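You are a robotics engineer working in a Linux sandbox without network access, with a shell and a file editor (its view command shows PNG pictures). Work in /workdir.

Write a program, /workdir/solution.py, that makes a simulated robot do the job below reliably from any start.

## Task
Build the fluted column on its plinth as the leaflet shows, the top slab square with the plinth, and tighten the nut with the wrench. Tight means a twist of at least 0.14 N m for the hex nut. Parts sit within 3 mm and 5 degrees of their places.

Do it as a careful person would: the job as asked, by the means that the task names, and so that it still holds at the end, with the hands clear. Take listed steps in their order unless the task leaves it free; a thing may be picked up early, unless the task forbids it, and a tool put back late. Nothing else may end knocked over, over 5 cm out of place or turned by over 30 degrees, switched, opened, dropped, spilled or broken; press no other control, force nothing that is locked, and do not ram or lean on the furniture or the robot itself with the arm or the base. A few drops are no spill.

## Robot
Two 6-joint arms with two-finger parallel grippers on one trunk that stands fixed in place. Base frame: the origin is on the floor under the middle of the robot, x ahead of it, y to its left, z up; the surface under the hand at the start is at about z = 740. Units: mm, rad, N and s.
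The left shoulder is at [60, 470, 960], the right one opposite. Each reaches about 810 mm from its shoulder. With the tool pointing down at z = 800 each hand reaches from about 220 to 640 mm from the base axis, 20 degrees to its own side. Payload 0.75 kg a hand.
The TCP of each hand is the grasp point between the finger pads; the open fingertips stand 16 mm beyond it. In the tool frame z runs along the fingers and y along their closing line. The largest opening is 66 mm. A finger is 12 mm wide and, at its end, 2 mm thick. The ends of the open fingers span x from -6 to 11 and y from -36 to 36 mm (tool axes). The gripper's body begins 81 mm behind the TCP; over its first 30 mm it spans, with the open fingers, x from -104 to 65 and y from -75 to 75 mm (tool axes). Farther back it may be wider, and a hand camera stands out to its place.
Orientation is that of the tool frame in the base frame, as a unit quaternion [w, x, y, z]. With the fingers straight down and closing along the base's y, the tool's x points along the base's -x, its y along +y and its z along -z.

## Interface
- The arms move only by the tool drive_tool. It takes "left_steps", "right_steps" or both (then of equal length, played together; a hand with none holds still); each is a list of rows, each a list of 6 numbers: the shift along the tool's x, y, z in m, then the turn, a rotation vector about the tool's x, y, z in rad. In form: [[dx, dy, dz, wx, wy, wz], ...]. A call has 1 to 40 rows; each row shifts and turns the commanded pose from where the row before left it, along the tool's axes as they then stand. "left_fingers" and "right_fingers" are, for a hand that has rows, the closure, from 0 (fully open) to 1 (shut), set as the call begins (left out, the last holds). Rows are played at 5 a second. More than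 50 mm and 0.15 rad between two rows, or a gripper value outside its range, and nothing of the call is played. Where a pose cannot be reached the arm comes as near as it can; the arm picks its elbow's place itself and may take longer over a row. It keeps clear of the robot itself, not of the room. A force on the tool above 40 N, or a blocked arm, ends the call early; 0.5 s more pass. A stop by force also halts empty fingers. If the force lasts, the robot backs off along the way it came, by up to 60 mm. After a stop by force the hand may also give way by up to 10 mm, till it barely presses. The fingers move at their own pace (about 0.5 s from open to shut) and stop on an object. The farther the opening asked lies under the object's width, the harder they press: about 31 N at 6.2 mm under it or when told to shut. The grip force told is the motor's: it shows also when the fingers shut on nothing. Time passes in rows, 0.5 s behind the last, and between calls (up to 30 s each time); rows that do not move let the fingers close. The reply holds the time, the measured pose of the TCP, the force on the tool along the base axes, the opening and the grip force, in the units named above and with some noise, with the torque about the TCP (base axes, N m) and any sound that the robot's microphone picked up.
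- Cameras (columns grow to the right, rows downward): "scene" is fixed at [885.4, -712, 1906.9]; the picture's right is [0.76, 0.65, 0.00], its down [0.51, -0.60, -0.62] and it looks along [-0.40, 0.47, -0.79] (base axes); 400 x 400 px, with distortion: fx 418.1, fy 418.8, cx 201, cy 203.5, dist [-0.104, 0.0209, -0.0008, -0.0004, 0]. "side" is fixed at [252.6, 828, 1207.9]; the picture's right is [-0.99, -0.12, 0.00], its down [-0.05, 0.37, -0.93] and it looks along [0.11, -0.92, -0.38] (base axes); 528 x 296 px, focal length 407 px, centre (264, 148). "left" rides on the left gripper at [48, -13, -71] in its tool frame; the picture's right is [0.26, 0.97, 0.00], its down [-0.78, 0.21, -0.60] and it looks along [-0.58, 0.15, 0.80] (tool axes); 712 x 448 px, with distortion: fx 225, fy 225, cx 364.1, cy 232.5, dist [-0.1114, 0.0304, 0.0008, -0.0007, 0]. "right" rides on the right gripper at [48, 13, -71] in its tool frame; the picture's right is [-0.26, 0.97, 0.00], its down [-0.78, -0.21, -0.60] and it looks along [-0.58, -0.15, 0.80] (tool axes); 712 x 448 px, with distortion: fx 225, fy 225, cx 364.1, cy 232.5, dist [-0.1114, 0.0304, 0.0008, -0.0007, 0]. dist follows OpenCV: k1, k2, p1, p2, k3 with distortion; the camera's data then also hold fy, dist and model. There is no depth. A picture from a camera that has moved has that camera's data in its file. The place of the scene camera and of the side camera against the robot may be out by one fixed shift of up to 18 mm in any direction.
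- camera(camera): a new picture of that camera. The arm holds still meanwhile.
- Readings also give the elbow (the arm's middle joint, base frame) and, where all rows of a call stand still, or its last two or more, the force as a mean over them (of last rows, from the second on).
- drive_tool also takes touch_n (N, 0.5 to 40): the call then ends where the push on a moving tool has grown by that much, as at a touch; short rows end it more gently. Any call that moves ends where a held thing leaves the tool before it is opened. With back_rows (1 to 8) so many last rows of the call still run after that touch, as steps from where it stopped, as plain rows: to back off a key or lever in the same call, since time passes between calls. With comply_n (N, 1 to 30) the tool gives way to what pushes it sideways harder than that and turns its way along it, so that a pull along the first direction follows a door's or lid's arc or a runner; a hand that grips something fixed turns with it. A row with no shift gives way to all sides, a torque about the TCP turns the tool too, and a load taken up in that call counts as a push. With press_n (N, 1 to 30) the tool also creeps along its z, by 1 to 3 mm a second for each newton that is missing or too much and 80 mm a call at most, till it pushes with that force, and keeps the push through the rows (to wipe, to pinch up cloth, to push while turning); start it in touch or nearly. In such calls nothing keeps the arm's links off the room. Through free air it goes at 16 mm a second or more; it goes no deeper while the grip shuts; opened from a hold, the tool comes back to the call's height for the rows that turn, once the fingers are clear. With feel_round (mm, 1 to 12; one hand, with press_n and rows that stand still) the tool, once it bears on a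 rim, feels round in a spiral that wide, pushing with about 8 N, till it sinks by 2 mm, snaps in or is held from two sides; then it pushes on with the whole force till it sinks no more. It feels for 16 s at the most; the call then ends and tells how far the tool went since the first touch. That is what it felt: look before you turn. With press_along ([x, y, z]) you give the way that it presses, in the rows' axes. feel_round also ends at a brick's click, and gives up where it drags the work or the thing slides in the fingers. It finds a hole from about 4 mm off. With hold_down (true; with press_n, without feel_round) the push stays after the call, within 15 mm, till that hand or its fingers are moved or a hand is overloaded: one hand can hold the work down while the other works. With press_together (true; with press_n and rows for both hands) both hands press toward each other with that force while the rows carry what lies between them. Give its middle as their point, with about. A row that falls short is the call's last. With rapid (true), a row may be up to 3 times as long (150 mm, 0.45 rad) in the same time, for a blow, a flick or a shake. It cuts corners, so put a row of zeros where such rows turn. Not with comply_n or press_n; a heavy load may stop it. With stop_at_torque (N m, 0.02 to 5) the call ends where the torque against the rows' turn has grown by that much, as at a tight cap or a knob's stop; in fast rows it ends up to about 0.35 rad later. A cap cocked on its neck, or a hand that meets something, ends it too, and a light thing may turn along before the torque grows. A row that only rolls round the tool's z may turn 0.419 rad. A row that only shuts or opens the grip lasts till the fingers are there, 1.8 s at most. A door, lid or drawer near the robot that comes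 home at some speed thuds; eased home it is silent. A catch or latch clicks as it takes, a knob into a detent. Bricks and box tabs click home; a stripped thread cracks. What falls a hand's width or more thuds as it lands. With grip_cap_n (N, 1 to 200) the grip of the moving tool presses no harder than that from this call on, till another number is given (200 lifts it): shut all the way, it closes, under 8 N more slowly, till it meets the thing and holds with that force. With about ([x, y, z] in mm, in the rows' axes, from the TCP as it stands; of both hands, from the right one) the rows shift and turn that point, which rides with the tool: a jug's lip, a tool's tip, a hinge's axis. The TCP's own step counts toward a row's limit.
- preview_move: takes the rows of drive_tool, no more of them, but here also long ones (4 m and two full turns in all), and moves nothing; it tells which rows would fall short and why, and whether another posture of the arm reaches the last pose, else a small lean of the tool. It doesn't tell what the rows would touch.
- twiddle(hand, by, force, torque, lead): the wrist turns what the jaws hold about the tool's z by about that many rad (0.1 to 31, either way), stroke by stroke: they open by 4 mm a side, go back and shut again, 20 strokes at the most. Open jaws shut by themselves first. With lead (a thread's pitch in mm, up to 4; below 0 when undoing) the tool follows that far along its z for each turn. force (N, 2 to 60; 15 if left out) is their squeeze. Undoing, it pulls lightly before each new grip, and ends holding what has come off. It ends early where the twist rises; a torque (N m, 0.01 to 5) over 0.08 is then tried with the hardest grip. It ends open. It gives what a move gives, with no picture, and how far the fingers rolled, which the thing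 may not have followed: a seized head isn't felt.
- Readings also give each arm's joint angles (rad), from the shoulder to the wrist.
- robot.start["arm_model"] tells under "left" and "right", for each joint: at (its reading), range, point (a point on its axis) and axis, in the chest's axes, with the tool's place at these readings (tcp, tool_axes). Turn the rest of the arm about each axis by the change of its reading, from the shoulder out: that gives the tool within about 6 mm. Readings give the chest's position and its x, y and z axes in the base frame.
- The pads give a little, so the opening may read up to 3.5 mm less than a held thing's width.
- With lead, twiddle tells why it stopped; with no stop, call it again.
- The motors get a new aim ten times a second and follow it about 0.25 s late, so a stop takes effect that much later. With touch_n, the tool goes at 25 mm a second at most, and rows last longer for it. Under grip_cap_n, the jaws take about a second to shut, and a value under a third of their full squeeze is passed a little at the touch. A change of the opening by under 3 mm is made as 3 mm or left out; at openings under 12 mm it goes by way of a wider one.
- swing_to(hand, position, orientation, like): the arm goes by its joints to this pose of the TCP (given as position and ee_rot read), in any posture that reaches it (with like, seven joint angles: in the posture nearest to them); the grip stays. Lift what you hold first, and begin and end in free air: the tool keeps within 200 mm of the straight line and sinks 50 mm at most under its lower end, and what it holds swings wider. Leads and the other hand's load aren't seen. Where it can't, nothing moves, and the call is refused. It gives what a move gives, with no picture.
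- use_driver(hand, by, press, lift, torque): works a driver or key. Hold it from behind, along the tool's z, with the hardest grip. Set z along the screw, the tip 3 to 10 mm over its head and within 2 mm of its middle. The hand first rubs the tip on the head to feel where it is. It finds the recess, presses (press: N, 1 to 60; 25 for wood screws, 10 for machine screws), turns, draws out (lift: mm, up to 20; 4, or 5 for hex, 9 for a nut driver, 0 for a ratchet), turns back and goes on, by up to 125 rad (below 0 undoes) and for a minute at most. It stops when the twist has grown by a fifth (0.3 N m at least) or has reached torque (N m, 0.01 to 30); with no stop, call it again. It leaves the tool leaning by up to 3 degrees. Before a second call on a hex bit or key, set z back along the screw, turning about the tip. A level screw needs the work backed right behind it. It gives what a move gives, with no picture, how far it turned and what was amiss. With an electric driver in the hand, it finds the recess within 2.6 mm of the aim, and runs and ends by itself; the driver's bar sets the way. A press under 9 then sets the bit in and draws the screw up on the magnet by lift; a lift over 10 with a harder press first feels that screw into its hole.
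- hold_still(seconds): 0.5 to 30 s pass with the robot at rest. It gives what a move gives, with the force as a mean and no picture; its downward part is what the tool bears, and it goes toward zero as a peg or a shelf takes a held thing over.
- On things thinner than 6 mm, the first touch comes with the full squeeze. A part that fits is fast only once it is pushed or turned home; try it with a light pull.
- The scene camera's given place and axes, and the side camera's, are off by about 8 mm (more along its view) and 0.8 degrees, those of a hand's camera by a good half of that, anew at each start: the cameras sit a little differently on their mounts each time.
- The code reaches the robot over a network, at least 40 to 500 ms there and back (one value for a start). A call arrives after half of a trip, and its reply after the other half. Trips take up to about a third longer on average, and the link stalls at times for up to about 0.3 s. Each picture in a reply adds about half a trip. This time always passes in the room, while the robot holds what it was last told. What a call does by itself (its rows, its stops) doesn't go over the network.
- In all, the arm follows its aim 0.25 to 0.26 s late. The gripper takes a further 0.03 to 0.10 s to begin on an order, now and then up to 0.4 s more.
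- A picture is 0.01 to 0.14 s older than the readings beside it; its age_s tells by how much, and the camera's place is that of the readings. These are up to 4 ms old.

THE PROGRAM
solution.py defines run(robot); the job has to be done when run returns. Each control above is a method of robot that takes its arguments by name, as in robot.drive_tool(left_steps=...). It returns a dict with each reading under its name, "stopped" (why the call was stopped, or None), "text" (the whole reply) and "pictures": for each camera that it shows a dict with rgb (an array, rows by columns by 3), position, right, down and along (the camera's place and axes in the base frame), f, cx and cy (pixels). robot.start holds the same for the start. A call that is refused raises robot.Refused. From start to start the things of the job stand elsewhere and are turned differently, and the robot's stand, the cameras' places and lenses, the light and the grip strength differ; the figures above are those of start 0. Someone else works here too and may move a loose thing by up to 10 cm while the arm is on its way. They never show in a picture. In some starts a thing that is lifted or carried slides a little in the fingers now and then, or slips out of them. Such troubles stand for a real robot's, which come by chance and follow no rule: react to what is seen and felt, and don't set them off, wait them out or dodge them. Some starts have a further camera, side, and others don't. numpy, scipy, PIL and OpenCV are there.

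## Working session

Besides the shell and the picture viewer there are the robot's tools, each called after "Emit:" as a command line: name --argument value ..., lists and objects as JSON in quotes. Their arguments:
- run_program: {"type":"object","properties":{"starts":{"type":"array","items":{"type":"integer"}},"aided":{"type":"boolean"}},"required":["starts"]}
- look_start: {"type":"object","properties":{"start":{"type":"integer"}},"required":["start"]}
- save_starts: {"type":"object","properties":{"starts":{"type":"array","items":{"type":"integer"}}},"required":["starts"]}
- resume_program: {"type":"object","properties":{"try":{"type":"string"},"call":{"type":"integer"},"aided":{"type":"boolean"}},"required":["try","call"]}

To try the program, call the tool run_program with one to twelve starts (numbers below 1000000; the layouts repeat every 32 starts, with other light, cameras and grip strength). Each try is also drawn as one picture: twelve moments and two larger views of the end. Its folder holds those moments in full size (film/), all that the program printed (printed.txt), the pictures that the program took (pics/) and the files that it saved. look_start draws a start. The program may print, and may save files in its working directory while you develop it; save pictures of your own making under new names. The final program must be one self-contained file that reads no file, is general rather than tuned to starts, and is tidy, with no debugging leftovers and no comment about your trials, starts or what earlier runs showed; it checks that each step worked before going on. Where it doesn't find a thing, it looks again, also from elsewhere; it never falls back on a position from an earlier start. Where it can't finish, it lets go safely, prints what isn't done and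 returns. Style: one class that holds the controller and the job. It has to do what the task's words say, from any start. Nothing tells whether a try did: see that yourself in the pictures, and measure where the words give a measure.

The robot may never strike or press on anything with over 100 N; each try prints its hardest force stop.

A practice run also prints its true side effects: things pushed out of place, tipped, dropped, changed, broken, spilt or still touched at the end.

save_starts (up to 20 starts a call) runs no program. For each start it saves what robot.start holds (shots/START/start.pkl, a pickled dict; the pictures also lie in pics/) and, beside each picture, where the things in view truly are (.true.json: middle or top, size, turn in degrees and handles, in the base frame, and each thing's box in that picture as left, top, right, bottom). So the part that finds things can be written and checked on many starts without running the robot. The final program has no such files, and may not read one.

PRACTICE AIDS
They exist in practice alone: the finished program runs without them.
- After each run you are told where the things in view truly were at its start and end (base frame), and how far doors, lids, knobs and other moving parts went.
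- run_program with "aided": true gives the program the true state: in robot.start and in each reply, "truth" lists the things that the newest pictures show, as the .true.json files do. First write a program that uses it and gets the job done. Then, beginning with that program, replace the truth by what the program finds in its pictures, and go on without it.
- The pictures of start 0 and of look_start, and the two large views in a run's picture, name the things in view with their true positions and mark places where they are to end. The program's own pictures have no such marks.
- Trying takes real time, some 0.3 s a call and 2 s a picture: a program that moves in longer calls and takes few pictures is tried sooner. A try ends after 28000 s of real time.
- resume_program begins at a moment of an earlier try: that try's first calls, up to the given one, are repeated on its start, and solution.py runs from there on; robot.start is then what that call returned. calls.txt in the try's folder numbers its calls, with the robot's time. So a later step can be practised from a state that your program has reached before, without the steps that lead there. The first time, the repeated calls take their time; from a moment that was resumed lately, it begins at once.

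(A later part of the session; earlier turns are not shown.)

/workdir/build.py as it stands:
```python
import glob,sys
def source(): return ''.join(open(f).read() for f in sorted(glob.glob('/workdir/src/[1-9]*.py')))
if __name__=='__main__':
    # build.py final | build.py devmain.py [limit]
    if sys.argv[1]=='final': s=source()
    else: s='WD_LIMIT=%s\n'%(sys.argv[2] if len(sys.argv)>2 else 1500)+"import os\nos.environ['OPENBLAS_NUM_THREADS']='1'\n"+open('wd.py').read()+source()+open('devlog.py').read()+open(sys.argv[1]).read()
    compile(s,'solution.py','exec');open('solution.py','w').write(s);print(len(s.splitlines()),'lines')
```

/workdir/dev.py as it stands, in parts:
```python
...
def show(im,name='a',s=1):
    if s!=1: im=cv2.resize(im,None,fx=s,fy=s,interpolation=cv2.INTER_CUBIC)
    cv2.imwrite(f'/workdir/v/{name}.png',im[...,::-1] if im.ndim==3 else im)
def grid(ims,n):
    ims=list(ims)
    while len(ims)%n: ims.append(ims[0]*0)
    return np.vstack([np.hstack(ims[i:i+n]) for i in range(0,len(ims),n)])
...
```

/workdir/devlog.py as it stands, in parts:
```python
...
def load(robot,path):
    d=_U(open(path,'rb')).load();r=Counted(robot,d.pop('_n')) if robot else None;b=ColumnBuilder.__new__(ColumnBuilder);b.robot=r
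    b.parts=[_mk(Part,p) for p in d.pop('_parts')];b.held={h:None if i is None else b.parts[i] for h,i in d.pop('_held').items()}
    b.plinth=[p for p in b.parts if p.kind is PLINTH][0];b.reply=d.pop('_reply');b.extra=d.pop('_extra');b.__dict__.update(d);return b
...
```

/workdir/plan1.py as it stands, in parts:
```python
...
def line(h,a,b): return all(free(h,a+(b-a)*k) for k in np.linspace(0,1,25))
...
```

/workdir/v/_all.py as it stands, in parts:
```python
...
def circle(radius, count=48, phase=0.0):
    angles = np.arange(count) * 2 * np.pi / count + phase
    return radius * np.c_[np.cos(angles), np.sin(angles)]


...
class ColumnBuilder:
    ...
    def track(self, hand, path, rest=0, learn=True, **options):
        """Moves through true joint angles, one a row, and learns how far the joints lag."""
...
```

Emit:
run_program --starts '[45,52,0,4,38,63]' --aided true

```text
start 45: the program ran to its end; ended at 54 s after 29 calls; force stops 0; side effects: none; picture: runs/011_start45/film.png
truly, at the start (base frame, mm): fluted stave middle [645.0, 225.0, 821.0], turned -12.0 degrees; fluted stave middle [455.0, 154.0, 821.0], turned -54.0 degrees; fluted stave middle [268.0, 354.0, 821.0], turned 12.0 degrees; fluted stave middle [589.0, 89.0, 821.0], turned 133.0 degrees; fluted stave middle [263.0, 293.0, 821.0], turned 91.0 degrees; fluted stave middle [599.0, 140.0, 821.0], turned -82.0 degrees; fluted stave middle [582.0, 21.0, 821.0], turned -17.0 degrees; fluted stave middle [501.0, 157.0, 821.0], turned 147.0 degrees; base ring middle [332.0, -173.0, 750.0], turned 19.0 degrees; thin neck ring middle [338.0, -399.0, 745.0], turned -77.0 degrees; flared ring middle [481.0, -161.0, 748.0], turned -176.0 degrees; square top slab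 middle [510.0, -393.0, 747.0], turned -79.0 degrees; steel strap middle [350.0, 147.0, 756.0], turned -99.0 degrees; hex nut middle [331.0, 16.0, 748.0], turned -81.0 degrees; spanner middle [285.0, 90.0, 759.0], turned -90.0 degrees; column plinth middle [465.0, 40.0, 845.0], turned -90.0 degrees
truly, at the end (base frame, mm): fluted stave middle [645.0, 225.0, 821.0], turned -12.0 degrees; fluted stave middle [455.0, 154.0, 821.0], turned -54.0 degrees; fluted stave middle [268.0, 354.0, 821.0], turned 12.0 degrees; fluted stave middle [589.0, 89.0, 821.0], turned 133.0 degrees; fluted stave middle [263.0, 293.0, 821.0], turned 91.0 degrees; fluted stave middle [599.0, 140.0, 821.0], turned -82.0 degrees; fluted stave middle [582.0, 21.0, 821.0], turned -17.0 degrees; fluted stave middle [501.0, 157.0, 821.0], turned 147.0 degrees; base ring middle [331.0, -178.0, 750.0], turned 16.0 degrees; thin neck ring middle [338.0, -399.0, 745.0], turned -77.0 degrees; flared ring middle [481.0, -161.0, 748.0], turned -176.0 degrees; square top slab middle [510.0, -393.0, 747.0], turned -79.0 degrees; steel strap middle [350.0, 147.0, 756.0], turned -99.0 degrees; hex nut middle [331.0, 16.0, 748.0], turned -81.0 degrees; column plinth middle [465.0, 40.0, 845.0], turned -90.0 degrees; spanner middle [285.0, 90.0, 759.0], turned -90.0 degrees
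Traceback (most recent call last):
  File "solution.py", line 1629, in run
    attempt(b.fit_base_ring)
    ~~~~~~~^^^^^^^^^^^^^^^^^
  File "solution.py", line 1628, in attempt
    f(*a);save(b);dump_track()
    ~^^^^
  File "solution.py", line 1379, in fit_base_ring
    carry = self.bring(part, [([seat @ shift(z=z) for z in (205, 32, 110, 7, 3)], 0)
  File "solution.py", line 1368, in bring
    self.fetch(part, carry)
    ~~~~~~~~~~^^^^^^^^^^^^^
  File "solution.py", line 1326, in fetch
    self.gauge(hand)
    ~~~~~~~~~~^^^^^^
  File "solution.py", line 1509, in g
    o=f(b,*a,**k)
  File "solution.py", line 1306, in gauge
    raise Trouble(f"the {part.kind.name} is not to be seen in the hand")
<run_path>.Trouble: the base ring is not to be seen in the hand

start 52: the program ran to its end; ended at 372 s after 263 calls; force stops 0; side effects: none; picture: runs/011_start52/film.png
truly, at the start (base frame, mm): fluted stave middle [591.0, 68.0, 821.0], turned 159.0 degrees; fluted stave middle [334.0, -36.0, 826.0], turned 108.0 degrees; fluted stave middle [400.0, 23.0, 821.0], turned 83.0 degrees; fluted stave middle [390.0, 250.0, 821.0], turned -142.0 degrees; fluted stave middle [275.0, 111.0, 821.0], turned -29.0 degrees; fluted stave middle [554.0, 13.0, 821.0], turned -48.0 degrees; fluted stave middle [460.0, 34.0, 821.0], turned 92.0 degrees; fluted stave middle [682.0, 131.0, 821.0], turned -131.0 degrees; base ring middle [294.0, -279.0, 750.0], turned -73.0 degrees; thin neck ring middle [317.0, -439.0, 745.0], turned 93.0 degrees; flared ring middle [503.0, -322.0, 748.0], turned 39.0 degrees; square top slab middle [480.0, -526.0, 747.0], turned -39.0 degrees; steel strap middle [453.0, -205.0, 742.0], turned 1.0 degrees; hex nut middle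 [335.0, -155.0, 760.0], turned -90.0 degrees; spanner middle [285.0, -60.0, 759.0], turned -90.0 degrees; column plinth middle [465.0, -110.0, 845.0], turned -90.0 degrees
truly, at the end (base frame, mm): fluted stave middle [440.0, -85.0, 849.0], turned 135.0 degrees; fluted stave middle [490.0, -136.0, 849.0], turned -46.0 degrees; fluted stave middle [466.0, -75.0, 849.0], turned 90.0 degrees; fluted stave middle [440.0, -136.0, 849.0], turned -133.0 degrees; fluted stave middle [465.0, -146.0, 849.0], turned -89.0 degrees; fluted stave middle [501.0, -112.0, 849.0], turned -1.0 degrees; fluted stave middle [490.0, -85.0, 849.0], turned 46.0 degrees; fluted stave middle [430.0, -112.0, 849.0], turned -179.0 degrees; base ring middle [465.0, -110.0, 774.0], turned 65.0 degrees; thin neck ring middle [317.0, -439.0, 745.0], turned 93.0 degrees; flared ring middle [503.0, -322.0, 748.0], turned 39.0 degrees; square top slab middle [480.0, -526.0, 747.0], turned -39.0 degrees; steel strap middle [453.0, -205.0, 742.0], turned 1.0 degrees; hex nut middle [335.0, -155.0, 760.0], turned -90.0 degrees; column plinth middle [465.0, -110.0, 845.0], turned -90.0 degrees; spanner middle [285.0, -60.0, 759.0], turned -90.0 degrees
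Traceback (most recent call last):
  File "solution.py", line 1631, in run
    for k,z in ((NECK_RING,COLLAR_TOP),(FLARED_RING,COLLAR_TOP+10),(SLAB,COLLAR_TOP+26)): attempt(b.fit_top_ring,k,z)
                                                                                          ~~~~~~~^^^^^^^^^^^^^^^^^^^^
  File "solution.py", line 1628, in attempt
    f(*a);save(b);dump_track()
    ~^^^^
  File "solution.py", line 1413, in fit_top_ring
    carry = self.bring(part, ways)
  File "solution.py", line 1363, in bring
    self.set_aside(self.in_the_way(part, ways))
                   ~~~~~~~~~~~~~~~^^^^^^^^^^^^
  File "solution.py", line 1241, in in_the_way
    raise Trouble(f"there is no way to carry the {part.kind.name}")
<run_path>.Trouble: there is no way to carry the neck ring

start 0: the program ran to its end; ended at 80 s after 47 calls; force stops 0; side effects: none; picture: runs/011_start0/film.png
truly, at the start (base frame, mm): fluted stave middle [342.0, 331.0, 821.0], turned -73.0 degrees; fluted stave middle [689.0, 142.0, 821.0], turned -128.0 degrees; fluted stave middle [610.0, 189.0, 821.0], turned -12.0 degrees; fluted stave middle [578.0, 0.0, 821.0], turned -69.0 degrees; fluted stave middle [394.0, 120.0, 821.0], turned 58.0 degrees; fluted stave middle [589.0, 57.0, 821.0], turned -12.0 degrees; fluted stave middle [524.0, 129.0, 821.0], turned 25.0 degrees; fluted stave middle [222.0, 185.0, 821.0], turned -141.0 degrees; base ring middle [310.0, -182.0, 750.0], turned 168.0 degrees; thin neck ring middle [266.0, -355.0, 745.0], turned -161.0 degrees; flared ring middle [471.0, -191.0, 748.0], turned -154.0 degrees; square top slab middle [460.0, -406.0, 747.0], turned 33.0 degrees; steel strap middle [285.0, 40.0, 759.0], turned -90.0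 degrees; hex nut middle [296.0, -43.0, 748.0], turned -85.0 degrees; spanner middle [235.0, 40.0, 759.0], turned -90.0 degrees; column plinth middle [415.0, -10.0, 845.0], turned -90.0 degrees
truly, at the end (base frame, mm): fluted stave middle [342.0, 331.0, 821.0], turned -73.0 degrees; fluted stave middle [689.0, 142.0, 821.0], turned -128.0 degrees; fluted stave middle [610.0, 189.0, 821.0], turned -12.0 degrees; fluted stave middle [578.0, 0.0, 821.0], turned -69.0 degrees; fluted stave middle [394.0, 120.0, 821.0], turned 58.0 degrees; fluted stave middle [589.0, 57.0, 821.0], turned -12.0 degrees; fluted stave middle [524.0, 129.0, 821.0], turned 25.0 degrees; fluted stave middle [222.0, 185.0, 821.0], turned -141.0 degrees; base ring middle [414.0, -7.0, 780.0], turned 70.0 degrees; thin neck ring middle [266.0, -355.0, 745.0], turned -161.0 degrees; flared ring middle [471.0, -191.0, 748.0], turned -154.0 degrees; square top slab middle [460.0, -406.0, 747.0], turned 33.0 degrees; steel strap middle [285.0, 40.0, 759.0], turned -90.0 degrees; column plinth middle [414.0, 0.0, 850.0], turned -90.0 degrees; spanner middle [235.0, 40.0, 759.0], turned -90.0 degrees; column leaflet middle [697.0, -270.0, 873.0], turned -97.0 degrees
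Traceback (most recent call last):
  File "solution.py", line 1629, in run
    attempt(b.fit_base_ring)
    ~~~~~~~^^^^^^^^^^^^^^^^^
  File "solution.py", line 1628, in attempt
    f(*a);save(b);dump_track()
    ~^^^^
  File "solution.py", line 1384, in fit_base_ring
    self.let_go(carry.hand, seat)
    ~~~~~~~~~~~^^^^^^^^^^^^^^^^^^
  File "solution.py", line 1509, in g
    o=f(b,*a,**k)
  File "solution.py", line 1339, in let_go
    raise Trouble(f"the {part.kind.name} did not stay where it was put")
<run_path>.Trouble: the base ring did not stay where it was put

start 4: the program ran to its end; ended at 85 s after 72 calls; force stops 0; side effects: none; picture: runs/011_start4/film.png
truly, at the start (base frame, mm): fluted stave middle [526.0, 84.0, 821.0], turned -7.0 degrees; fluted stave middle [418.0, 340.0, 821.0], turned -4.0 degrees; fluted stave middle [425.0, 5.0, 826.0], turned 29.0 degrees; fluted stave middle [637.0, 103.0, 821.0], turned -154.0 degrees; fluted stave middle [336.0, 15.0, 821.0], turned 95.0 degrees; fluted stave middle [635.0, 52.0, 821.0], turned 2.0 degrees; fluted stave middle [547.0, 349.0, 821.0], turned 123.0 degrees; fluted stave middle [366.0, 127.0, 821.0], turned 49.0 degrees; base ring middle [414.0, -229.0, 750.0], turned -102.0 degrees; thin neck ring middle [351.0, -346.0, 748.0], turned 88.0 degrees; flared ring middle [632.0, -233.0, 748.0], turned 63.0 degrees; square top slab middle [624.0, -417.0, 747.0], turned 89.0 degrees; steel strap middle [364.0, -306.0, 742.0], turned 139.0 degrees; hex nut middle [427.0, -94.0, 748.0], turned -94.0 degrees; spanner middle [385.0, -10.0, 759.0], turned -90.0 degrees; column plinth middle [565.0, -60.0, 845.0], turned -90.0 degrees
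truly, at the end (base frame, mm): fluted stave middle [526.0, 84.0, 821.0], turned -7.0 degrees; fluted stave middle [418.0, 340.0, 821.0], turned -4.0 degrees; fluted stave middle [425.0, 5.0, 826.0], turned 29.0 degrees; fluted stave middle [637.0, 103.0, 821.0], turned -154.0 degrees; fluted stave middle [336.0, 15.0, 821.0], turned 95.0 degrees; fluted stave middle [635.0, 52.0, 821.0], turned 2.0 degrees; fluted stave middle [547.0, 349.0, 821.0], turned 123.0 degrees; fluted stave middle [366.0, 127.0, 821.0], turned 49.0 degrees; base ring middle [414.0, -229.0, 750.0], turned -102.0 degrees; thin neck ring middle [351.0, -346.0, 748.0], turned 88.0 degrees; flared ring middle [632.0, -233.0, 748.0], turned 63.0 degrees; square top slab middle [624.0, -417.0, 747.0], turned 89.0 degrees; steel strap middle [364.0, -306.0, 742.0], turned 139.0 degrees; hex nut middle [564.0, -61.0, 948.0], turned 150.0 degrees; column plinth middle [564.0, -61.0, 845.0], turned -90.0 degrees; spanner middle [385.0, -10.0, 759.0], turned -90.0 degrees
Traceback (most recent call last):
  File "solution.py", line 1625, in run
    if b.start_no in(4,38,63): nut_test(b,{4:2,38:4,63:3}[b.start_no],60)
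                               ~~~~~~~~^^^^^^^^^^^^^^^^^^^^^^^^^^^^^^^^^^
  File "solution.py", line 1603, in nut_test
    b.fingers(h,28,rest=1);arc(b,h,A@shift(z=2),hold.tool,-sweep,0,1,step=7.8)
                           ~~~^^^^^^^^^^^^^^^^^^^^^^^^^^^^^^^^^^^^^^^^^^^^^^^^
  File "solution.py", line 1556, in arc
    return b.track(h,list(inverse(h,np.array([A@shift(z=dz*x)@rot_z(a0+(a1-a0)*x)@tool for x in s]))),rest,**k)
           ~~~~~~~^^^^^^^^^^^^^^^^^^^^^^^^^^^^^^^^^^^^^^^^^^^^^^^^^^^^^^^^^^^^^^^^^^^^^^^^^^^^^^^^^^^^^^^^^^^^^
  File "solution.py", line 1509, in g
    o=f(b,*a,**k)
  File "solution.py", line 977, in track
    if not self.play(hand, commands, rest, **options):
           ~~~~~~~~~^^^^^^^^^^^^^^^^^^^^^^^^^^^^^^^^^
  File "solution.py", line 1509, in g
    o=f(b,*a,**k)
  File "solution.py", line 954, in play
    self.reply = self.robot.drive_tool(**{hand + "_steps": rows[first:first + 40]}, **options)
                 ~~~~~~~~~~~~~~~~~~~~~^^^^^^^^^^^^^^^^^^^^^^^^^^^^^^^^^^^^^^^^^^^^^^^^^^^^^^^^
  File "solution.py", line 1440, in g
    s.n+=1;o=f(**a);s.t=o.get('t',s.t)
             ~^^^^^
Refused: row 5 steps farther than a row can; nothing moved

start 38: the program ran to its end; ended at 418 s after 257 calls; force stops 0; side effects: column spanner is still touched; picture: runs/011_start38/film.png
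truly, at the start (base frame, mm): fluted stave middle [500.0, 107.0, 821.0], turned -117.0 degrees; fluted stave middle [426.0, 345.0, 821.0], turned -17.0 degrees; fluted stave middle [665.0, -8.0, 821.0], turned -114.0 degrees; fluted stave middle [652.0, 326.0, 821.0], turned 109.0 degrees; fluted stave middle [781.0, 202.0, 821.0], turned 171.0 degrees; fluted stave middle [639.0, 104.0, 821.0], turned 131.0 degrees; fluted stave middle [310.0, 252.0, 821.0], turned -135.0 degrees; fluted stave middle [629.0, 50.0, 821.0], turned -14.0 degrees; base ring middle [332.0, -219.0, 750.0], turned 137.0 degrees; thin neck ring middle [352.0, -402.0, 745.0], turned -102.0 degrees; flared ring middle [549.0, -193.0, 748.0], turned -143.0 degrees; square top slab middle [505.0, -376.0, 747.0], turned -164.0 degrees; steel strap middle [519.0, -228.0, 758.0], turned -120.0 degrees; hex nut middle [388.0, -28.0, 748.0], turned -80.0 degrees; spanner middle [335.0, 40.0, 759.0], turned -90.0 degrees; column plinth middle [515.0, -10.0, 845.0], turned -90.0 degrees
truly, at the end (base frame, mm): fluted stave middle [500.0, 107.0, 821.0], turned -117.0 degrees; fluted stave middle [426.0, 345.0, 821.0], turned -17.0 degrees; fluted stave middle [665.0, -8.0, 821.0], turned -114.0 degrees; fluted stave middle [652.0, 326.0, 821.0], turned 109.0 degrees; fluted stave middle [781.0, 202.0, 821.0], turned 171.0 degrees; fluted stave middle [639.0, 104.0, 821.0], turned 131.0 degrees; fluted stave middle [310.0, 252.0, 821.0], turned -135.0 degrees; fluted stave middle [629.0, 50.0, 821.0], turned -14.0 degrees; base ring middle [332.0, -219.0, 750.0], turned 137.0 degrees; thin neck ring middle [352.0, -402.0, 745.0], turned -102.0 degrees; flared ring middle [549.0, -193.0,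 748.0], turned -143.0 degrees; square top slab middle [505.0, -376.0, 747.0], turned -164.0 degrees; steel strap middle [519.0, -228.0, 758.0], turned -120.0 degrees; hex nut middle [515.0, -10.0, 943.0], turned 140.0 degrees; spanner middle [508.0, 65.0, 944.0], turned -85.0 degrees; column plinth middle [515.0, -10.0, 845.0], turned -90.0 degrees

start 63: the program ran to its end; ended at 39 s after 24 calls; force stops 1, the hardest at 40 N; side effects: none; picture: runs/011_start63/film.png
truly, at the start (base frame, mm): fluted stave middle [646.0, 176.0, 821.0], turned -4.0 degrees; fluted stave middle [398.0, 181.0, 821.0], turned -83.0 degrees; fluted stave middle [620.0, 367.0, 821.0], turned -163.0 degrees; fluted stave middle [463.0, 144.0, 746.0], turned -136.0 degrees; fluted stave middle [272.0, 363.0, 821.0], turned 43.0 degrees; fluted stave middle [630.0, 109.0, 821.0], turned 28.0 degrees; fluted stave middle [452.0, 415.0, 821.0], turned 108.0 degrees; fluted stave middle [481.0, 180.0, 821.0], turned -153.0 degrees; base ring middle [302.0, -142.0, 750.0], turned 68.0 degrees; thin neck ring middle [329.0, -344.0, 745.0], turned 6.0 degrees; flared ring middle [561.0, -177.0, 748.0], turned 155.0 degrees; square top slab middle [477.0, -340.0, 747.0], turned -70.0 degrees; steel strap middle [493.0, -81.0, 742.0], turned -18.0 degrees; hex nut middle [338.0, 7.0, 748.0], turned -85.0 degrees; spanner middle [283.0, 94.0, 759.0], turned -89.0 degrees; column plinth middle [465.0, 40.0, 845.0], turned -90.0 degrees
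truly, at the end (base frame, mm): fluted stave middle [646.0, 176.0, 821.0], turned -4.0 degrees; fluted stave middle [398.0, 181.0, 821.0], turned -83.0 degrees; fluted stave middle [620.0, 367.0, 821.0], turned -163.0 degrees; fluted stave middle [463.0, 144.0, 746.0], turned -136.0 degrees; fluted stave middle [272.0, 363.0, 821.0], turned 43.0 degrees; fluted stave middle [630.0, 109.0, 821.0], turned 28.0 degrees; fluted stave middle [452.0, 415.0, 821.0], turned 108.0 degrees; fluted stave middle [481.0, 180.0, 821.0], turned -153.0 degrees; base ring middle [302.0, -142.0, 750.0], turned 68.0 degrees; thin neck ring middle [329.0, -344.0, 745.0], turned 6.0 degrees; flared ring middle [561.0, -177.0, 748.0], turned 155.0 degrees; square top slab middle [477.0, -340.0, 747.0], turned -70.0 degrees; steel strap middle [493.0, -81.0, 742.0], turned -18.0 degrees; hex nut middle [338.0, 7.0, 748.0], turned -85.0 degrees; spanner middle [283.0, 94.0, 759.0], turned -89.0 degrees; column plinth middle [465.0, 40.0, 845.0], turned -90.0 degrees
Traceback (most recent call last):
  File "solution.py", line 1625, in run
    if b.start_no in(4,38,63): nut_test(b,{4:2,38:4,63:3}[b.start_no],60)
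                               ~~~~~~~~^^^^^^^^^^^^^^^^^^^^^^^^^^^^^^^^^^
  File "solution.py", line 1575, in nut_test
    c=b.bring(part,ways);h=c.hand;top=c.way[2]@shift(z=2);sweep=deg(30*(len(c.way)-3));print('sweep',np.degrees(sweep),tr(b,NUT))
  File "solution.py", line 1368, in bring
    self.fetch(part, carry)
    ~~~~~~~~~~^^^^^^^^^^^^^
  File "solution.py", line 1322, in fetch
    self.take(part, carry)
    ~~~~~~~~~^^^^^^^^^^^^^
  File "solution.py", line 1509, in g
    o=f(b,*a,**k)
  File "solution.py", line 1274, in take
    self.settle(hand, T, shift(*TIP), [0.9, 0.6, 0.7, 1, 1.5, 1.2])
    ~~~~~~~~~~~^^^^^^^^^^^^^^^^^^^^^^^^^^^^^^^^^^^^^^^^^^^^^^^^^^^^
  File "solution.py", line 1077, in settle
    raise Trouble(f"the {hand} arm was stopped: {self.reply['stopped']}")
<run_path>.Trouble: the left arm was stopped: stopped in row 2 (left hand): the force on the tool passed its limit at 40 N (the readings are from after the stop); the commanded pose is now the measured one
```

```bash
cd /workdir; for n in 45 0 63 4; do echo == $n; cat runs/011_start$n/log.txt; done
```

```text
== 45
plinth [466.21  39.05 736.75] -0.22305557095491468
  10    18s check   base ring score 0.74 n288 moved [-0.1 -0.7  0.7 -0.1  0.1  0.3]
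   !! call 18 drive_tool stopped in row 5 (right hand): the held thing left the tool; the commanded pose is now the measured one []
  18    31s take    base ring right w15.5 lean -30 cost 3.5 width 0.0 at [ 332. -173.  739.]
cpu 3.300612052
== 0
plinth [414.17  -7.18 739.6 ] 0.24666852831143846
  10    17s check   base ring score 0.66 n384 moved [ 0.5 -0.7  0.8  0.   0.1 -0.1]
  20    32s take    base ring right w15.5 lean -30 cost 3.5 width 12.6 at [ 311. -180.  741.]
  30    56s gauge   score 0.56 n987 doubt [0.  0.1 0.1] moved [-0.5 -3.5  9.6 -1.1 11.6  2.2] local [-0.3  0.8  0.2]
  41    71s guide   z30.1 calls 11 off [-0.1  0.5  1.1 -1.   0.3 -0.1]
  44    75s guide   z25.6 calls 3 off [ 0.6  3.4  4.6  0.4  1.  -1.2]
cpu 3.755734486
== 63
plinth [471.41  44.62 742.71] 0.5107235773385177
  10    18s check   nut score 0.74 n41 moved [-2.1  3.   0.5 -0.  -0.   0. ]
   !! call 24 drive_tool stopped in row 2 (left hand): the force on the tool passed its limit at 40 N (the readings are from after the stop); the commanded pose is now the measured one []
cpu 2.056002509
== 4
plinth [558.68 -63.02 737.87] -0.19661836499888055
  10    15s check   nut score 0.39 n41 moved [ 1.1  2.3  0.4 -0.   0.  -0.2]
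  25    32s take    nut right w13.0 lean -30 cost 6.2 width 12.2 at [421. -95. 743.]
  32    43s gauge   score 0.68 n58 doubt [0.3 0.4 0.2] moved [ 0.4  4.8  0.2 -2.6 -4.3 -2.1] local [ 0.4  2.5 -0.6]
sweep 59.99999999999999 T[ -6.  10. 215.] y-148.0 t1
  43    55s guide   z212.0 calls 11 off [ 1.5  0.3  5.4  0.  -0.5  0.7]
above T[  1.   0. 220.] y-148.0 t1 F[-1. -1. -4.] tz-0.04 w12.2 g33.1
down 1.0 [-6.4  2.9  1.4 -0.1 -0.1  0.5] T[ -4.   6. 214.] y-148.0 t1 F[ 6.  4. -1.] tz-0.03 w12.2 g32.9
down 0.0 [-1.3  0.5  2.6  0.1  0.3  0.1] T[ -1.   1. 215.] y-148.0 t1 F[8. 6. 1.] tz0.03 w12.2 g33.2
down -1.0 [ 0.4  0.   2.7  0.  -0.2  0.2] T[  0.   0. 215.] y-148.0 t1 F[8. 5. 1.] tz0.10 w12.2 g33.3
down -2.0 [-0.  -0.2  0.6  0.1  0.   0.2] T[  0.   1. 213.] y-148.0 t1 F[8. 6. 1.] tz0.06 w12.2 g32.9
turn 30 [ -0.4   0.7  -0.1   0.2  -0.4 -29.8] T[ -1.   2. 212.] y-178.0 t1 F[11.  7.  2.] tz0.01 w12.2 g33.1
turn 60 [  0.5  -1.8  -4.   -0.4  -0.4 -59.9] T[ -1.   0. 209.] y152.0 t0 F[ -6. -10.   0.] tz0.11 w12.2 g33.1
released [  0.1   0.  205.3  -0.2  -0.3 -87.9] 0.63 T[ -1.   0. 208.] y152.0 t0
stroke right -40.0 59.99999999999999
0 look [  0.5   0.  204.8  -1.3  -0.3 -31.1] 0.69 T[ -1.   0. 208.] y152.0 t0 t76
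   !! call 70 drive_tool stopped in row 3 (right hand): the held thing left the tool; the commanded pose is now the measured one []
0 F[ 3.  3. -1.] tz0.04 w12.5 g6.8 | F[-7. -4. -2.] tz-0.07 w0.0 g14.9 [ -6.7  -5.   -4.2 -31.4  -0.5 -36.2]
cpu 3.203255077
```

```bash
cd /workdir; for n in 38; do echo == $n; cat runs/011_start$n/log.txt; done; grep -v guide runs/011_start52/log.txt | cut -c1-170
```

```text
== 38
plinth [517.09  -9.5  740.3 ] -0.03732984760702452
  10    15s check   nut score 0.75 n38 moved [ 0.1 -1.5  0.2  0.   0.   0. ]
  26    35s take    nut right w13.0 lean -30 cost 7.0 width 12.2 at [391. -26. 744.]
  30    40s gauge   score 0.72 n31 doubt [0.3 0.5 0.3] moved [ 0.5 -0.1  0.  -0.  -0.1 -0.6] local [-0.5 -0.  -0.2]
sweep 59.99999999999999 T[ -2.  -2. 218.] y-76.0 t1
  34    45s guide   z212.0 calls 4 off [ 0.4  0.4 -0.4  0.3 -0.  -0.7]
above T[ -1.  -2. 215.] y-76.0 t0 F[14. 11.  2.] tz0.11 w12.2 g32.7
down 1.0 [-1.5 -1.3 -1.5 -0.1  0.  -0.1] T[  1.  -1. 212.] y-75.0 t0 F[-8. -6. -1.] tz-0.04 w12.2 g32.7
down 0.0 [ 2.2  0.3 -1.2  0.2 -0.1  0.4] T[ -3.  -1. 213.] y-75.0 t0 F[13. 11.  2.] tz0.03 w12.2 g33.2
down -1.0 [-0.7 -1.9 -5.4  0.1 -0.2 -0.2] T[  1.   0. 208.] y-75.0 t0 F[-8. -6. -0.] tz0.04 w12.2 g33.0
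down -2.0 [ 0.1 -0.1 -5.1  0.1 -0.  -0.1] T[  0.  -1. 209.] y-75.0 t0 F[14. 12.  0.] tz0.08 w12.2 g32.7
down -3.0 [-0.4 -0.3 -2.1 -0.2  0.2 -0.1] T[  0.  -1. 212.] y-75.0 t1 F[ 1.  1. -4.] tz-0.06 w12.2 g33.1
down -4.0 [-0.8 -1.5 -5.6  0.1 -0.   0.2] T[  1.   0. 208.] y-75.0 t0 F[-8. -7. -0.] tz-0.07 w12.2 g33.9
turn 30 [  0.6  -0.6  -5.1  -0.   -0.  -29.7] T[ -2.  -1. 209.] y-105.0 t0 F[ 6.  5. -3.] tz-0.02 w12.2 g33.1
turn 60 [ -1.7  -0.6  -5.7   0.2  -0.1 -60.2] T[ -1.   0. 208.] y-135.0 t0 F[ -9. -13.  -1.] tz0.08 w12.2 g33.0
released [ -0.    0.  205.2  -0.5   1.  102.1] 0.7 T[ -1.  -1. 208.] y-135.0 t0
stroke right -40.0 59.99999999999999
0 look [  0.3   0.2 204.8  -0.8   1.4 161.2] 0.68 T[ -1.  -1. 208.] y-135.0 t0 t69
0 F[ 7.  5. -0.] tz-0.05 w12.7 g7.9 | F[-5. -9. -0.] tz0.17 w12.7 g7.1 [ 0.2  0.4  0.6 -0.5 -0.  -0. ]
1 look [  0.1   0.2 204.7  -0.3   1.3 159.9] 0.66 T[  0.   0. 208.] y162.0 t0 t81
1 F[ 9.  7. -0.] tz0.12 w12.5 g8.1 | F[ -7. -10.  -1.] tz0.20 w12.5 g8.5 [-0.4  0.9 -0.4 -0.1 -0.3  0.6]
2 look [  0.3   0.3 204.4  -0.4   2.8 157.1] 0.71 T[  0.   1. 208.] y100.0 t0 t93
2 F[ 6.  5. -1.] tz-0.01 w12.7 g8.2 | F[ -7. -12.  -0.] tz0.19 w12.7 g8.3 [ 0.1 -0.2  1.2 -0.3  0.1  0.3]
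3 look [  0.3   0.3 204.1   0.1   1.7 154.2] 0.69 T[  0.   0. 208.] y37.0 t0 t104
3 F[ 5.  4. -0.] tz0.00 w12.7 g8.1 | F[ -7. -11.  -0.] tz0.17 w12.7 g8.5 [ 0.3 -0.1  1.4 -0.2  0.2  0.2]
4 look [  0.3   0.3 203.9   0.4   1.9 151.6] 0.7 T[  0.   0. 207.] y-26.0 t0 t116
4 F[ 4.  3. -1.] tz-0.03 w12.5 g7.7 | F[ -7. -11.   1.] tz0.21 w12.5 g7.4 [-0.   0.1 -0.5 -0.2  0.   0.5]
7 F[-7. -5. -0.] tz-0.09 w12.7 g7.1 | F[ -6. -10.  -1.] tz0.19 w12.7 g6.6 [ 0.8 -0.1 -0.5  0.2  0.2  0.2]
8 look [  0.5   0.2 203.2   0.7   2.1 148.2] 0.76 T[  0.   0. 206.] y91.0 t0 t162
11 F[-3. -2.  1.] tz0.02 w12.5 g8.0 | F[ -6. -12.  -3.] tz0.23 w12.5 g7.4 [ 3.4 -0.   2.7 -0.1  0.4 -0.1]
12 look [  0.3   0.1 202.6  -1.   -0.1 145.6] 0.76 T[  0.   0. 206.] y-152.0 t0 t210
15 F[-4. -4.  0.] tz0.05 w12.7 g6.7 | F[ -7. -13.  -0.] tz0.20 w12.7 g7.1 [-1.5 -0.8 -0.6 -0.2 -0.2  0.1]
16 look [  0.2   0.  202.   -1.1   0.4 143.5] 0.73 T[  0.   0. 205.] y-34.0 t0 t260
19 F[-0.  0.  3.] tz0.04 w12.7 g6.9 | F[ -7. -13.  -4.] tz0.24 w12.7 g6.8 [ 1.3 -0.1  0.6 -0.1  0.2  0.1]
20 look [  0.3   0.2 200.3  -1.2   0.9 140.8] 0.79 T[  0.   0. 204.] y84.0 t0 t307
23 F[ 1. -0.  3.] tz-0.02 w12.7 g6.7 | F[ -9. -14.  -5.] tz0.29 w12.7 g7.1 [ 3.1  0.   1.4 -0.1  0.4  0.1]
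24 look [  0.3   0.2 200.2  -0.5   0.8 138.7] 0.7 T[  0.   0. 203.] y-159.0 t0 t352
end [  0.2   0.1 200.1  -0.3   1.1 138.2] T[  0.   0. 203.] y-159.0 t0
 214   364s check   spanner score 0.46 n231 moved [ 0.3 -1.   0.3 -0.  -0.  -0.3]
 218   371s take    spanner left w12.5 lean -20 cost 4.3 width 12.5 at [338. -35. 755.]
 225   381s gauge   score 0.70 n258 doubt [0.5 0.2 0.3] moved [ 1.3  0.7  1.7  2.4 -0.6  0.5] local [ 0.3  0.4 -0.6]
sweep 60 T[-92.  37. 207.] y-24.0 t1 T[  0.   0. 203.] y-159.0 t0
 230   387s guide   z200.6 calls 5 off [-1.  -0.2 -0.7 -0.4 -0.  -0.2]
 234   391s gauge   score 0.61 n297 doubt [0.2 0.2 0.2] moved [-1.   0.1  0.   0.4 -0.6 -0.2] local [ 0.4  0.4 -0. ]
 236   394s guide   z200.6 calls 2 off [-0.1  0.   0.1  0.2  0.2  0.1]
in -16 T[-85.  34. 205.] y-25.0 t4 T[  0.   0. 203.] y-159.0 t0 F[ 2. -3. -3.] tz0.16 w12.5 g33.2
 238   396s guide   z200.6 calls 1 off [-0.4  0.2  0.  -0.  -0.1 -0. ]
in -11 T[-80.  33. 204.] y-25.0 t4 T[  0.   0. 203.] y-159.0 t0 F[-8.  8. -2.] tz-0.34 w12.5 g33.2
 240   398s guide   z200.6 calls 1 off [-0.1  0.3  0.1  0.   0.   0.1]
in -7 T[-76.  32. 204.] y-25.0 t4 T[  0.   0. 203.] y-159.0 t0 F[-9.  9. -4.] tz-0.37 w12.5 g32.9
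 242   400s guide   z200.6 calls 1 off [ 0.7  0.4  0.9 -0.  -0.1  0. ]
in -3 T[-71.  31. 205.] y-25.0 t4 T[  0.   0. 203.] y-160.0 t0 F[-9.  9. -3.] tz-0.37 w12.5 g32.8
 244   401s guide   z200.6 calls 1 off [ 0.5  0.5  0.2  0.1 -0.1  0.1]
in 0 T[-69.  31. 204.] y-25.0 t4 T[  0.   0. 203.] y-160.0 t0 F[-8. 10. -3.] tz-0.45 w12.5 g33.5
turn 10 [  0.2   0.2  -0.4   0.1   0.  -10.2] T[-62.  43. 204.] y-35.0 t4 T[  0.   0. 203.] y-170.0 t0 F[ 7. -9. -1.] tz0.23 w12.5 g33.1
turn 20 [ -1.    0.6  -2.6   0.    0.3 -20.1] T[-55.  53. 202.] y-45.0 t4 T[  0.   0. 203.] y-180.0 t0 F[-0.  0.  2.] tz-0.00 w12.5 g33.3
turn 30 [  0.1   0.2  -1.3   0.    0.2 -30.3] T[-44.  62. 203.] y-55.0 t4 T[  0.   0. 203.] y170.0 t0 F[-9.  8. -4.] tz0.25 w12.5 g33.0
turn 40 [  0.4  -0.1  -1.    0.    0.2 -40.1] T[-33.  68. 203.] y-65.0 t4 T[  0.   0. 203.] y161.0 t0 F[-11.   9.  -4.] tz0.55 w12.5 g33.6
turn 50 [  0.7  -0.2  -1.2   0.2   0.1 -50.6] T[-19.  73. 204.] y-75.0 t4 T[  0.   0. 203.] y150.0 t0 F[-10.   8.  -3.] tz0.54 w12.5 g32.8
turn 60 [  0.4  -0.2  -0.8   0.4  -0.2 -60.4] T[ -7.  75. 204.] y-85.0 t3 T[  0.   0. 203.] y140.0 t0 F[-14.   9.  -4.] tz1.11 w12.5 g33.0
cpu 6.114985358
plinth [ 467.19 -110.88  737.71] -0.547897655585555
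  10    15s check   base ring score 0.72 n303 moved [ 1.1  0.3  0.9 -0.   0.2  0.3]
  18    25s take    base ring right w15.5 lean -30 cost 3.5 width 14.3 at [ 294. -276.  739.]
  22    35s gauge   score 0.57 n319 doubt [0.1 0.1 0.2] moved [ 0.3  2.   1.2  0.1  0.9 -1.7] local [ 0.1 -0.5  0.1]
  30    45s let_go  off [-0.5 -3.7  0.3  0.1 -0.   0.2] TRUE [ 0. -1. 34.] r1.0 az-90 yaw 65.0 tilt 0
  34    52s check   stave score 0.68 n107 moved [-3.1  2.8  0.5 -0.1  0.2  1.1]
  41    61s take    stave right w9.6 lean -30 cost 2.0 width 8.7 at [278. 115. 739.]
  44    67s gauge   score 0.72 n103 doubt [0.2 0.5 0.4] moved [-0.4 -0.3  0.2 -0.1 -0.   0.9] local [0.5 2.2 1.1]
  53    80s let_go  off [ 0.2  0.3  1.3 -0.  -0.1 -0.4] TRUE [  1. -36. 109.] r36.0 az-88 yaw -90.0 tilt 0
  57    88s check   stave score 0.44 n82 moved [ 1.3  0.   0.2 -0.   0.1  3.9]
  63    96s take    stave right w9.6 lean -10 cost 2.2 width 8.7 at [337. -34. 743.]
  66   104s gauge   score 0.65 n70 doubt [0.4 0.6 0.5] moved [-0.4  0.1  0.   0.   0.   1.1] local [0.3 1.4 0.5]
  76   117s let_go  off [ 0.6  0.2  1.2 -0.1  0.1  0.2] TRUE [ 26. -26. 109.] r36.8 az-45 yaw -45.0 tilt 0
  80   123s check   stave score 0.71 n152 moved [ 2.8  0.4  0.  -0.   0.1  1.7]
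  95   140s take    stave right w9.6 lean -40 cost 2.3 width 8.7 at [403.  25. 738.]
  98   143s gauge   score 0.80 n154 doubt [0.2 0.7 0.3] moved [ 0.3 -0.   0.3  0.   0.  -1. ] local [0.5 2.2 0.2]
 111   160s let_go  off [ 0.5 -0.3  0.7  0.2  0.1 -1.1] TRUE [  1.  36. 109.] r36.0 az88 yaw 90.0 tilt 0
 117   170s check   stave score 0.66 n164 moved [-1.4  1.7  0.8 -0.1  0.1  0.4]
 124   180s take    stave left w9.6 lean -50 cost 3.0 width 8.7 at [398. 248. 738.]
 127   186s gauge   score 0.69 n168 doubt [0.3 0.7 0.3] moved [-1.4 -0.1  0.1  0.   0.4  0.1] local [ 1.  -3.  -2.7]
 139   202s let_go  off [-0.6 -1.2  1.1  0.6  0.3 -0.2] TRUE [-26. -24. 109.] r35.4 az-137 yaw -135.0 tilt 0
 145   212s check   stave score 0.67 n116 moved [-1.1  0.6  0.2 -0.   0.  -0.2]
 149   219s take    stave right w9.6 lean -40 cost 3.6 width 8.5 at [557.  14. 738.]
 152   223s gauge   score 0.68 n122 doubt [0.3 0.8 0.3] moved [-0.   0.1  0.2 -0.  -0.2  0.7] local [0.1 1.1 0.1]
 160   234s let_go  off [-0.1  0.1  1.1 -0.   0.   0.6] TRUE [ 36.  -1. 109.] r36.0 az-2 yaw 0.0 tilt 0
 166   243s check   stave score 0.62 n149 moved [-0.6  0.6 -0.2 -0.1 -0.1  0.7]
 174   254s take    stave left w9.6 lean -40 cost 3.7 width 8.7 at [463.  33. 738.]
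 177   257s gauge   score 0.79 n127 doubt [0.2 0.8 0.3] moved [ 0.7 -0.1 -0.5 -0.  -0.2 -0.8] local [ 1.9 -2.9 -2.9]
 192   275s let_go  off [ 0.8  0.5  0.7 -0.3 -0.5 -0.6] TRUE [ 24.  26. 109.] r35.4 az47 yaw 44.0 tilt 0
 196   282s check   stave score 0.67 n161 moved [-1.1  1.   0.2 -0.   0.1  0.3]
 205   293s take    stave left w9.6 lean -50 cost 3.8 width 8.7 at [687. 129. 737.]
 208   301s gauge   score 0.72 n166 doubt [0.3 0.7 0.3] moved [-2.3  0.2  0.1  0.1  0.8  0.5] local [ 0.6 -3.4 -2.2]
 226   322s let_go  off [-0.6 -0.4  0.8  0.3  0.2 -0.6] TRUE [-35.   0. 109.] r35.0 az180 yaw 180.0 tilt 0
 230   329s check   stave score 0.77 n131 moved [-1.4 -0.3 -0.5 -0.2  0.2 -0.9]
 238   339s take    stave left w28.8 lean -30 cost 7.8 width 27.8 at [596.  66. 737.]
 241   346s gauge   score 0.67 n153 doubt [0.3 0.3 0.4] moved [-2.3  0.1 -0.5  0.1  0.7 -1.1] local [ 1.  -2.6 -2.8]
 263   372s let_go  off [ 0.4 -0.3  1.5 -0.2  0.3  0.8] TRUE [-25.  25. 109.] r35.4 az135 yaw 135.0 tilt 0
cpu 15.158936352
```

```bash
cd /workdir
cat > t29.py <<'E'
from dev import *
R=[]
for n in (52,38,4,0,45,63):
    for r in pickle.load(open(f'runs/011_start{n}/track.pkl','rb')):
        r['start']=n
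        if r['ok'] and r['aim'] is not None and len(r['commands']): R.append(r)
print(len(R))
W,H=640,400;ims=[]
def plot(x,y,c,xr,yr,title):
    im=np.full((H,W,3),255,np.uint8);X=lambda v:int((v-xr[0])/(xr[1]-xr[0])*W);Y=lambda v:int(H-(v-yr[0])/(yr[1]-yr[0])*H)
    for g in np.arange(-5,5,.25): cv2.line(im,(0,Y(g)),(W,Y(g)),(0,0,0) if g==0 else (220,220,220),1);cv2.line(im,(X(g),0),(X(g),H),(0,0,0) if g==0 else (220,220,220),1)
    for a,b,k in zip(x,y,c): cv2.circle(im,(X(np.clip(a,xr[0]+.02,xr[1]-.02)),Y(np.clip(b,*yr))),2,k,-1)
    cv2.putText(im,title,(5,20),0,.6,(0,0,0),1);return im
for j in range(6):
    x=[];y=[];c=[]
    for r in R:
        if len(r['commands'])>2: continue
        dc=r['commands'][-1][j]-r['c0'][j]
        if abs(dc)<1e-7: continue
        want=np.degrees(r['aim'][j]-r['q0'][j]);x.append(want);y.append(np.degrees(r['q'][j]-r['q0'][j]));c.append((255,0,0) if abs(np.degrees(dc)-want)>.25 else (0,0,255))
    ims.append(plot(x,y,c,(-1.25,1.25),(-1.25,1.25),'j%d got vs wanted'%(j+1)))
show(grid(ims,2))
E
python3 t29.py
```

```text
445
```

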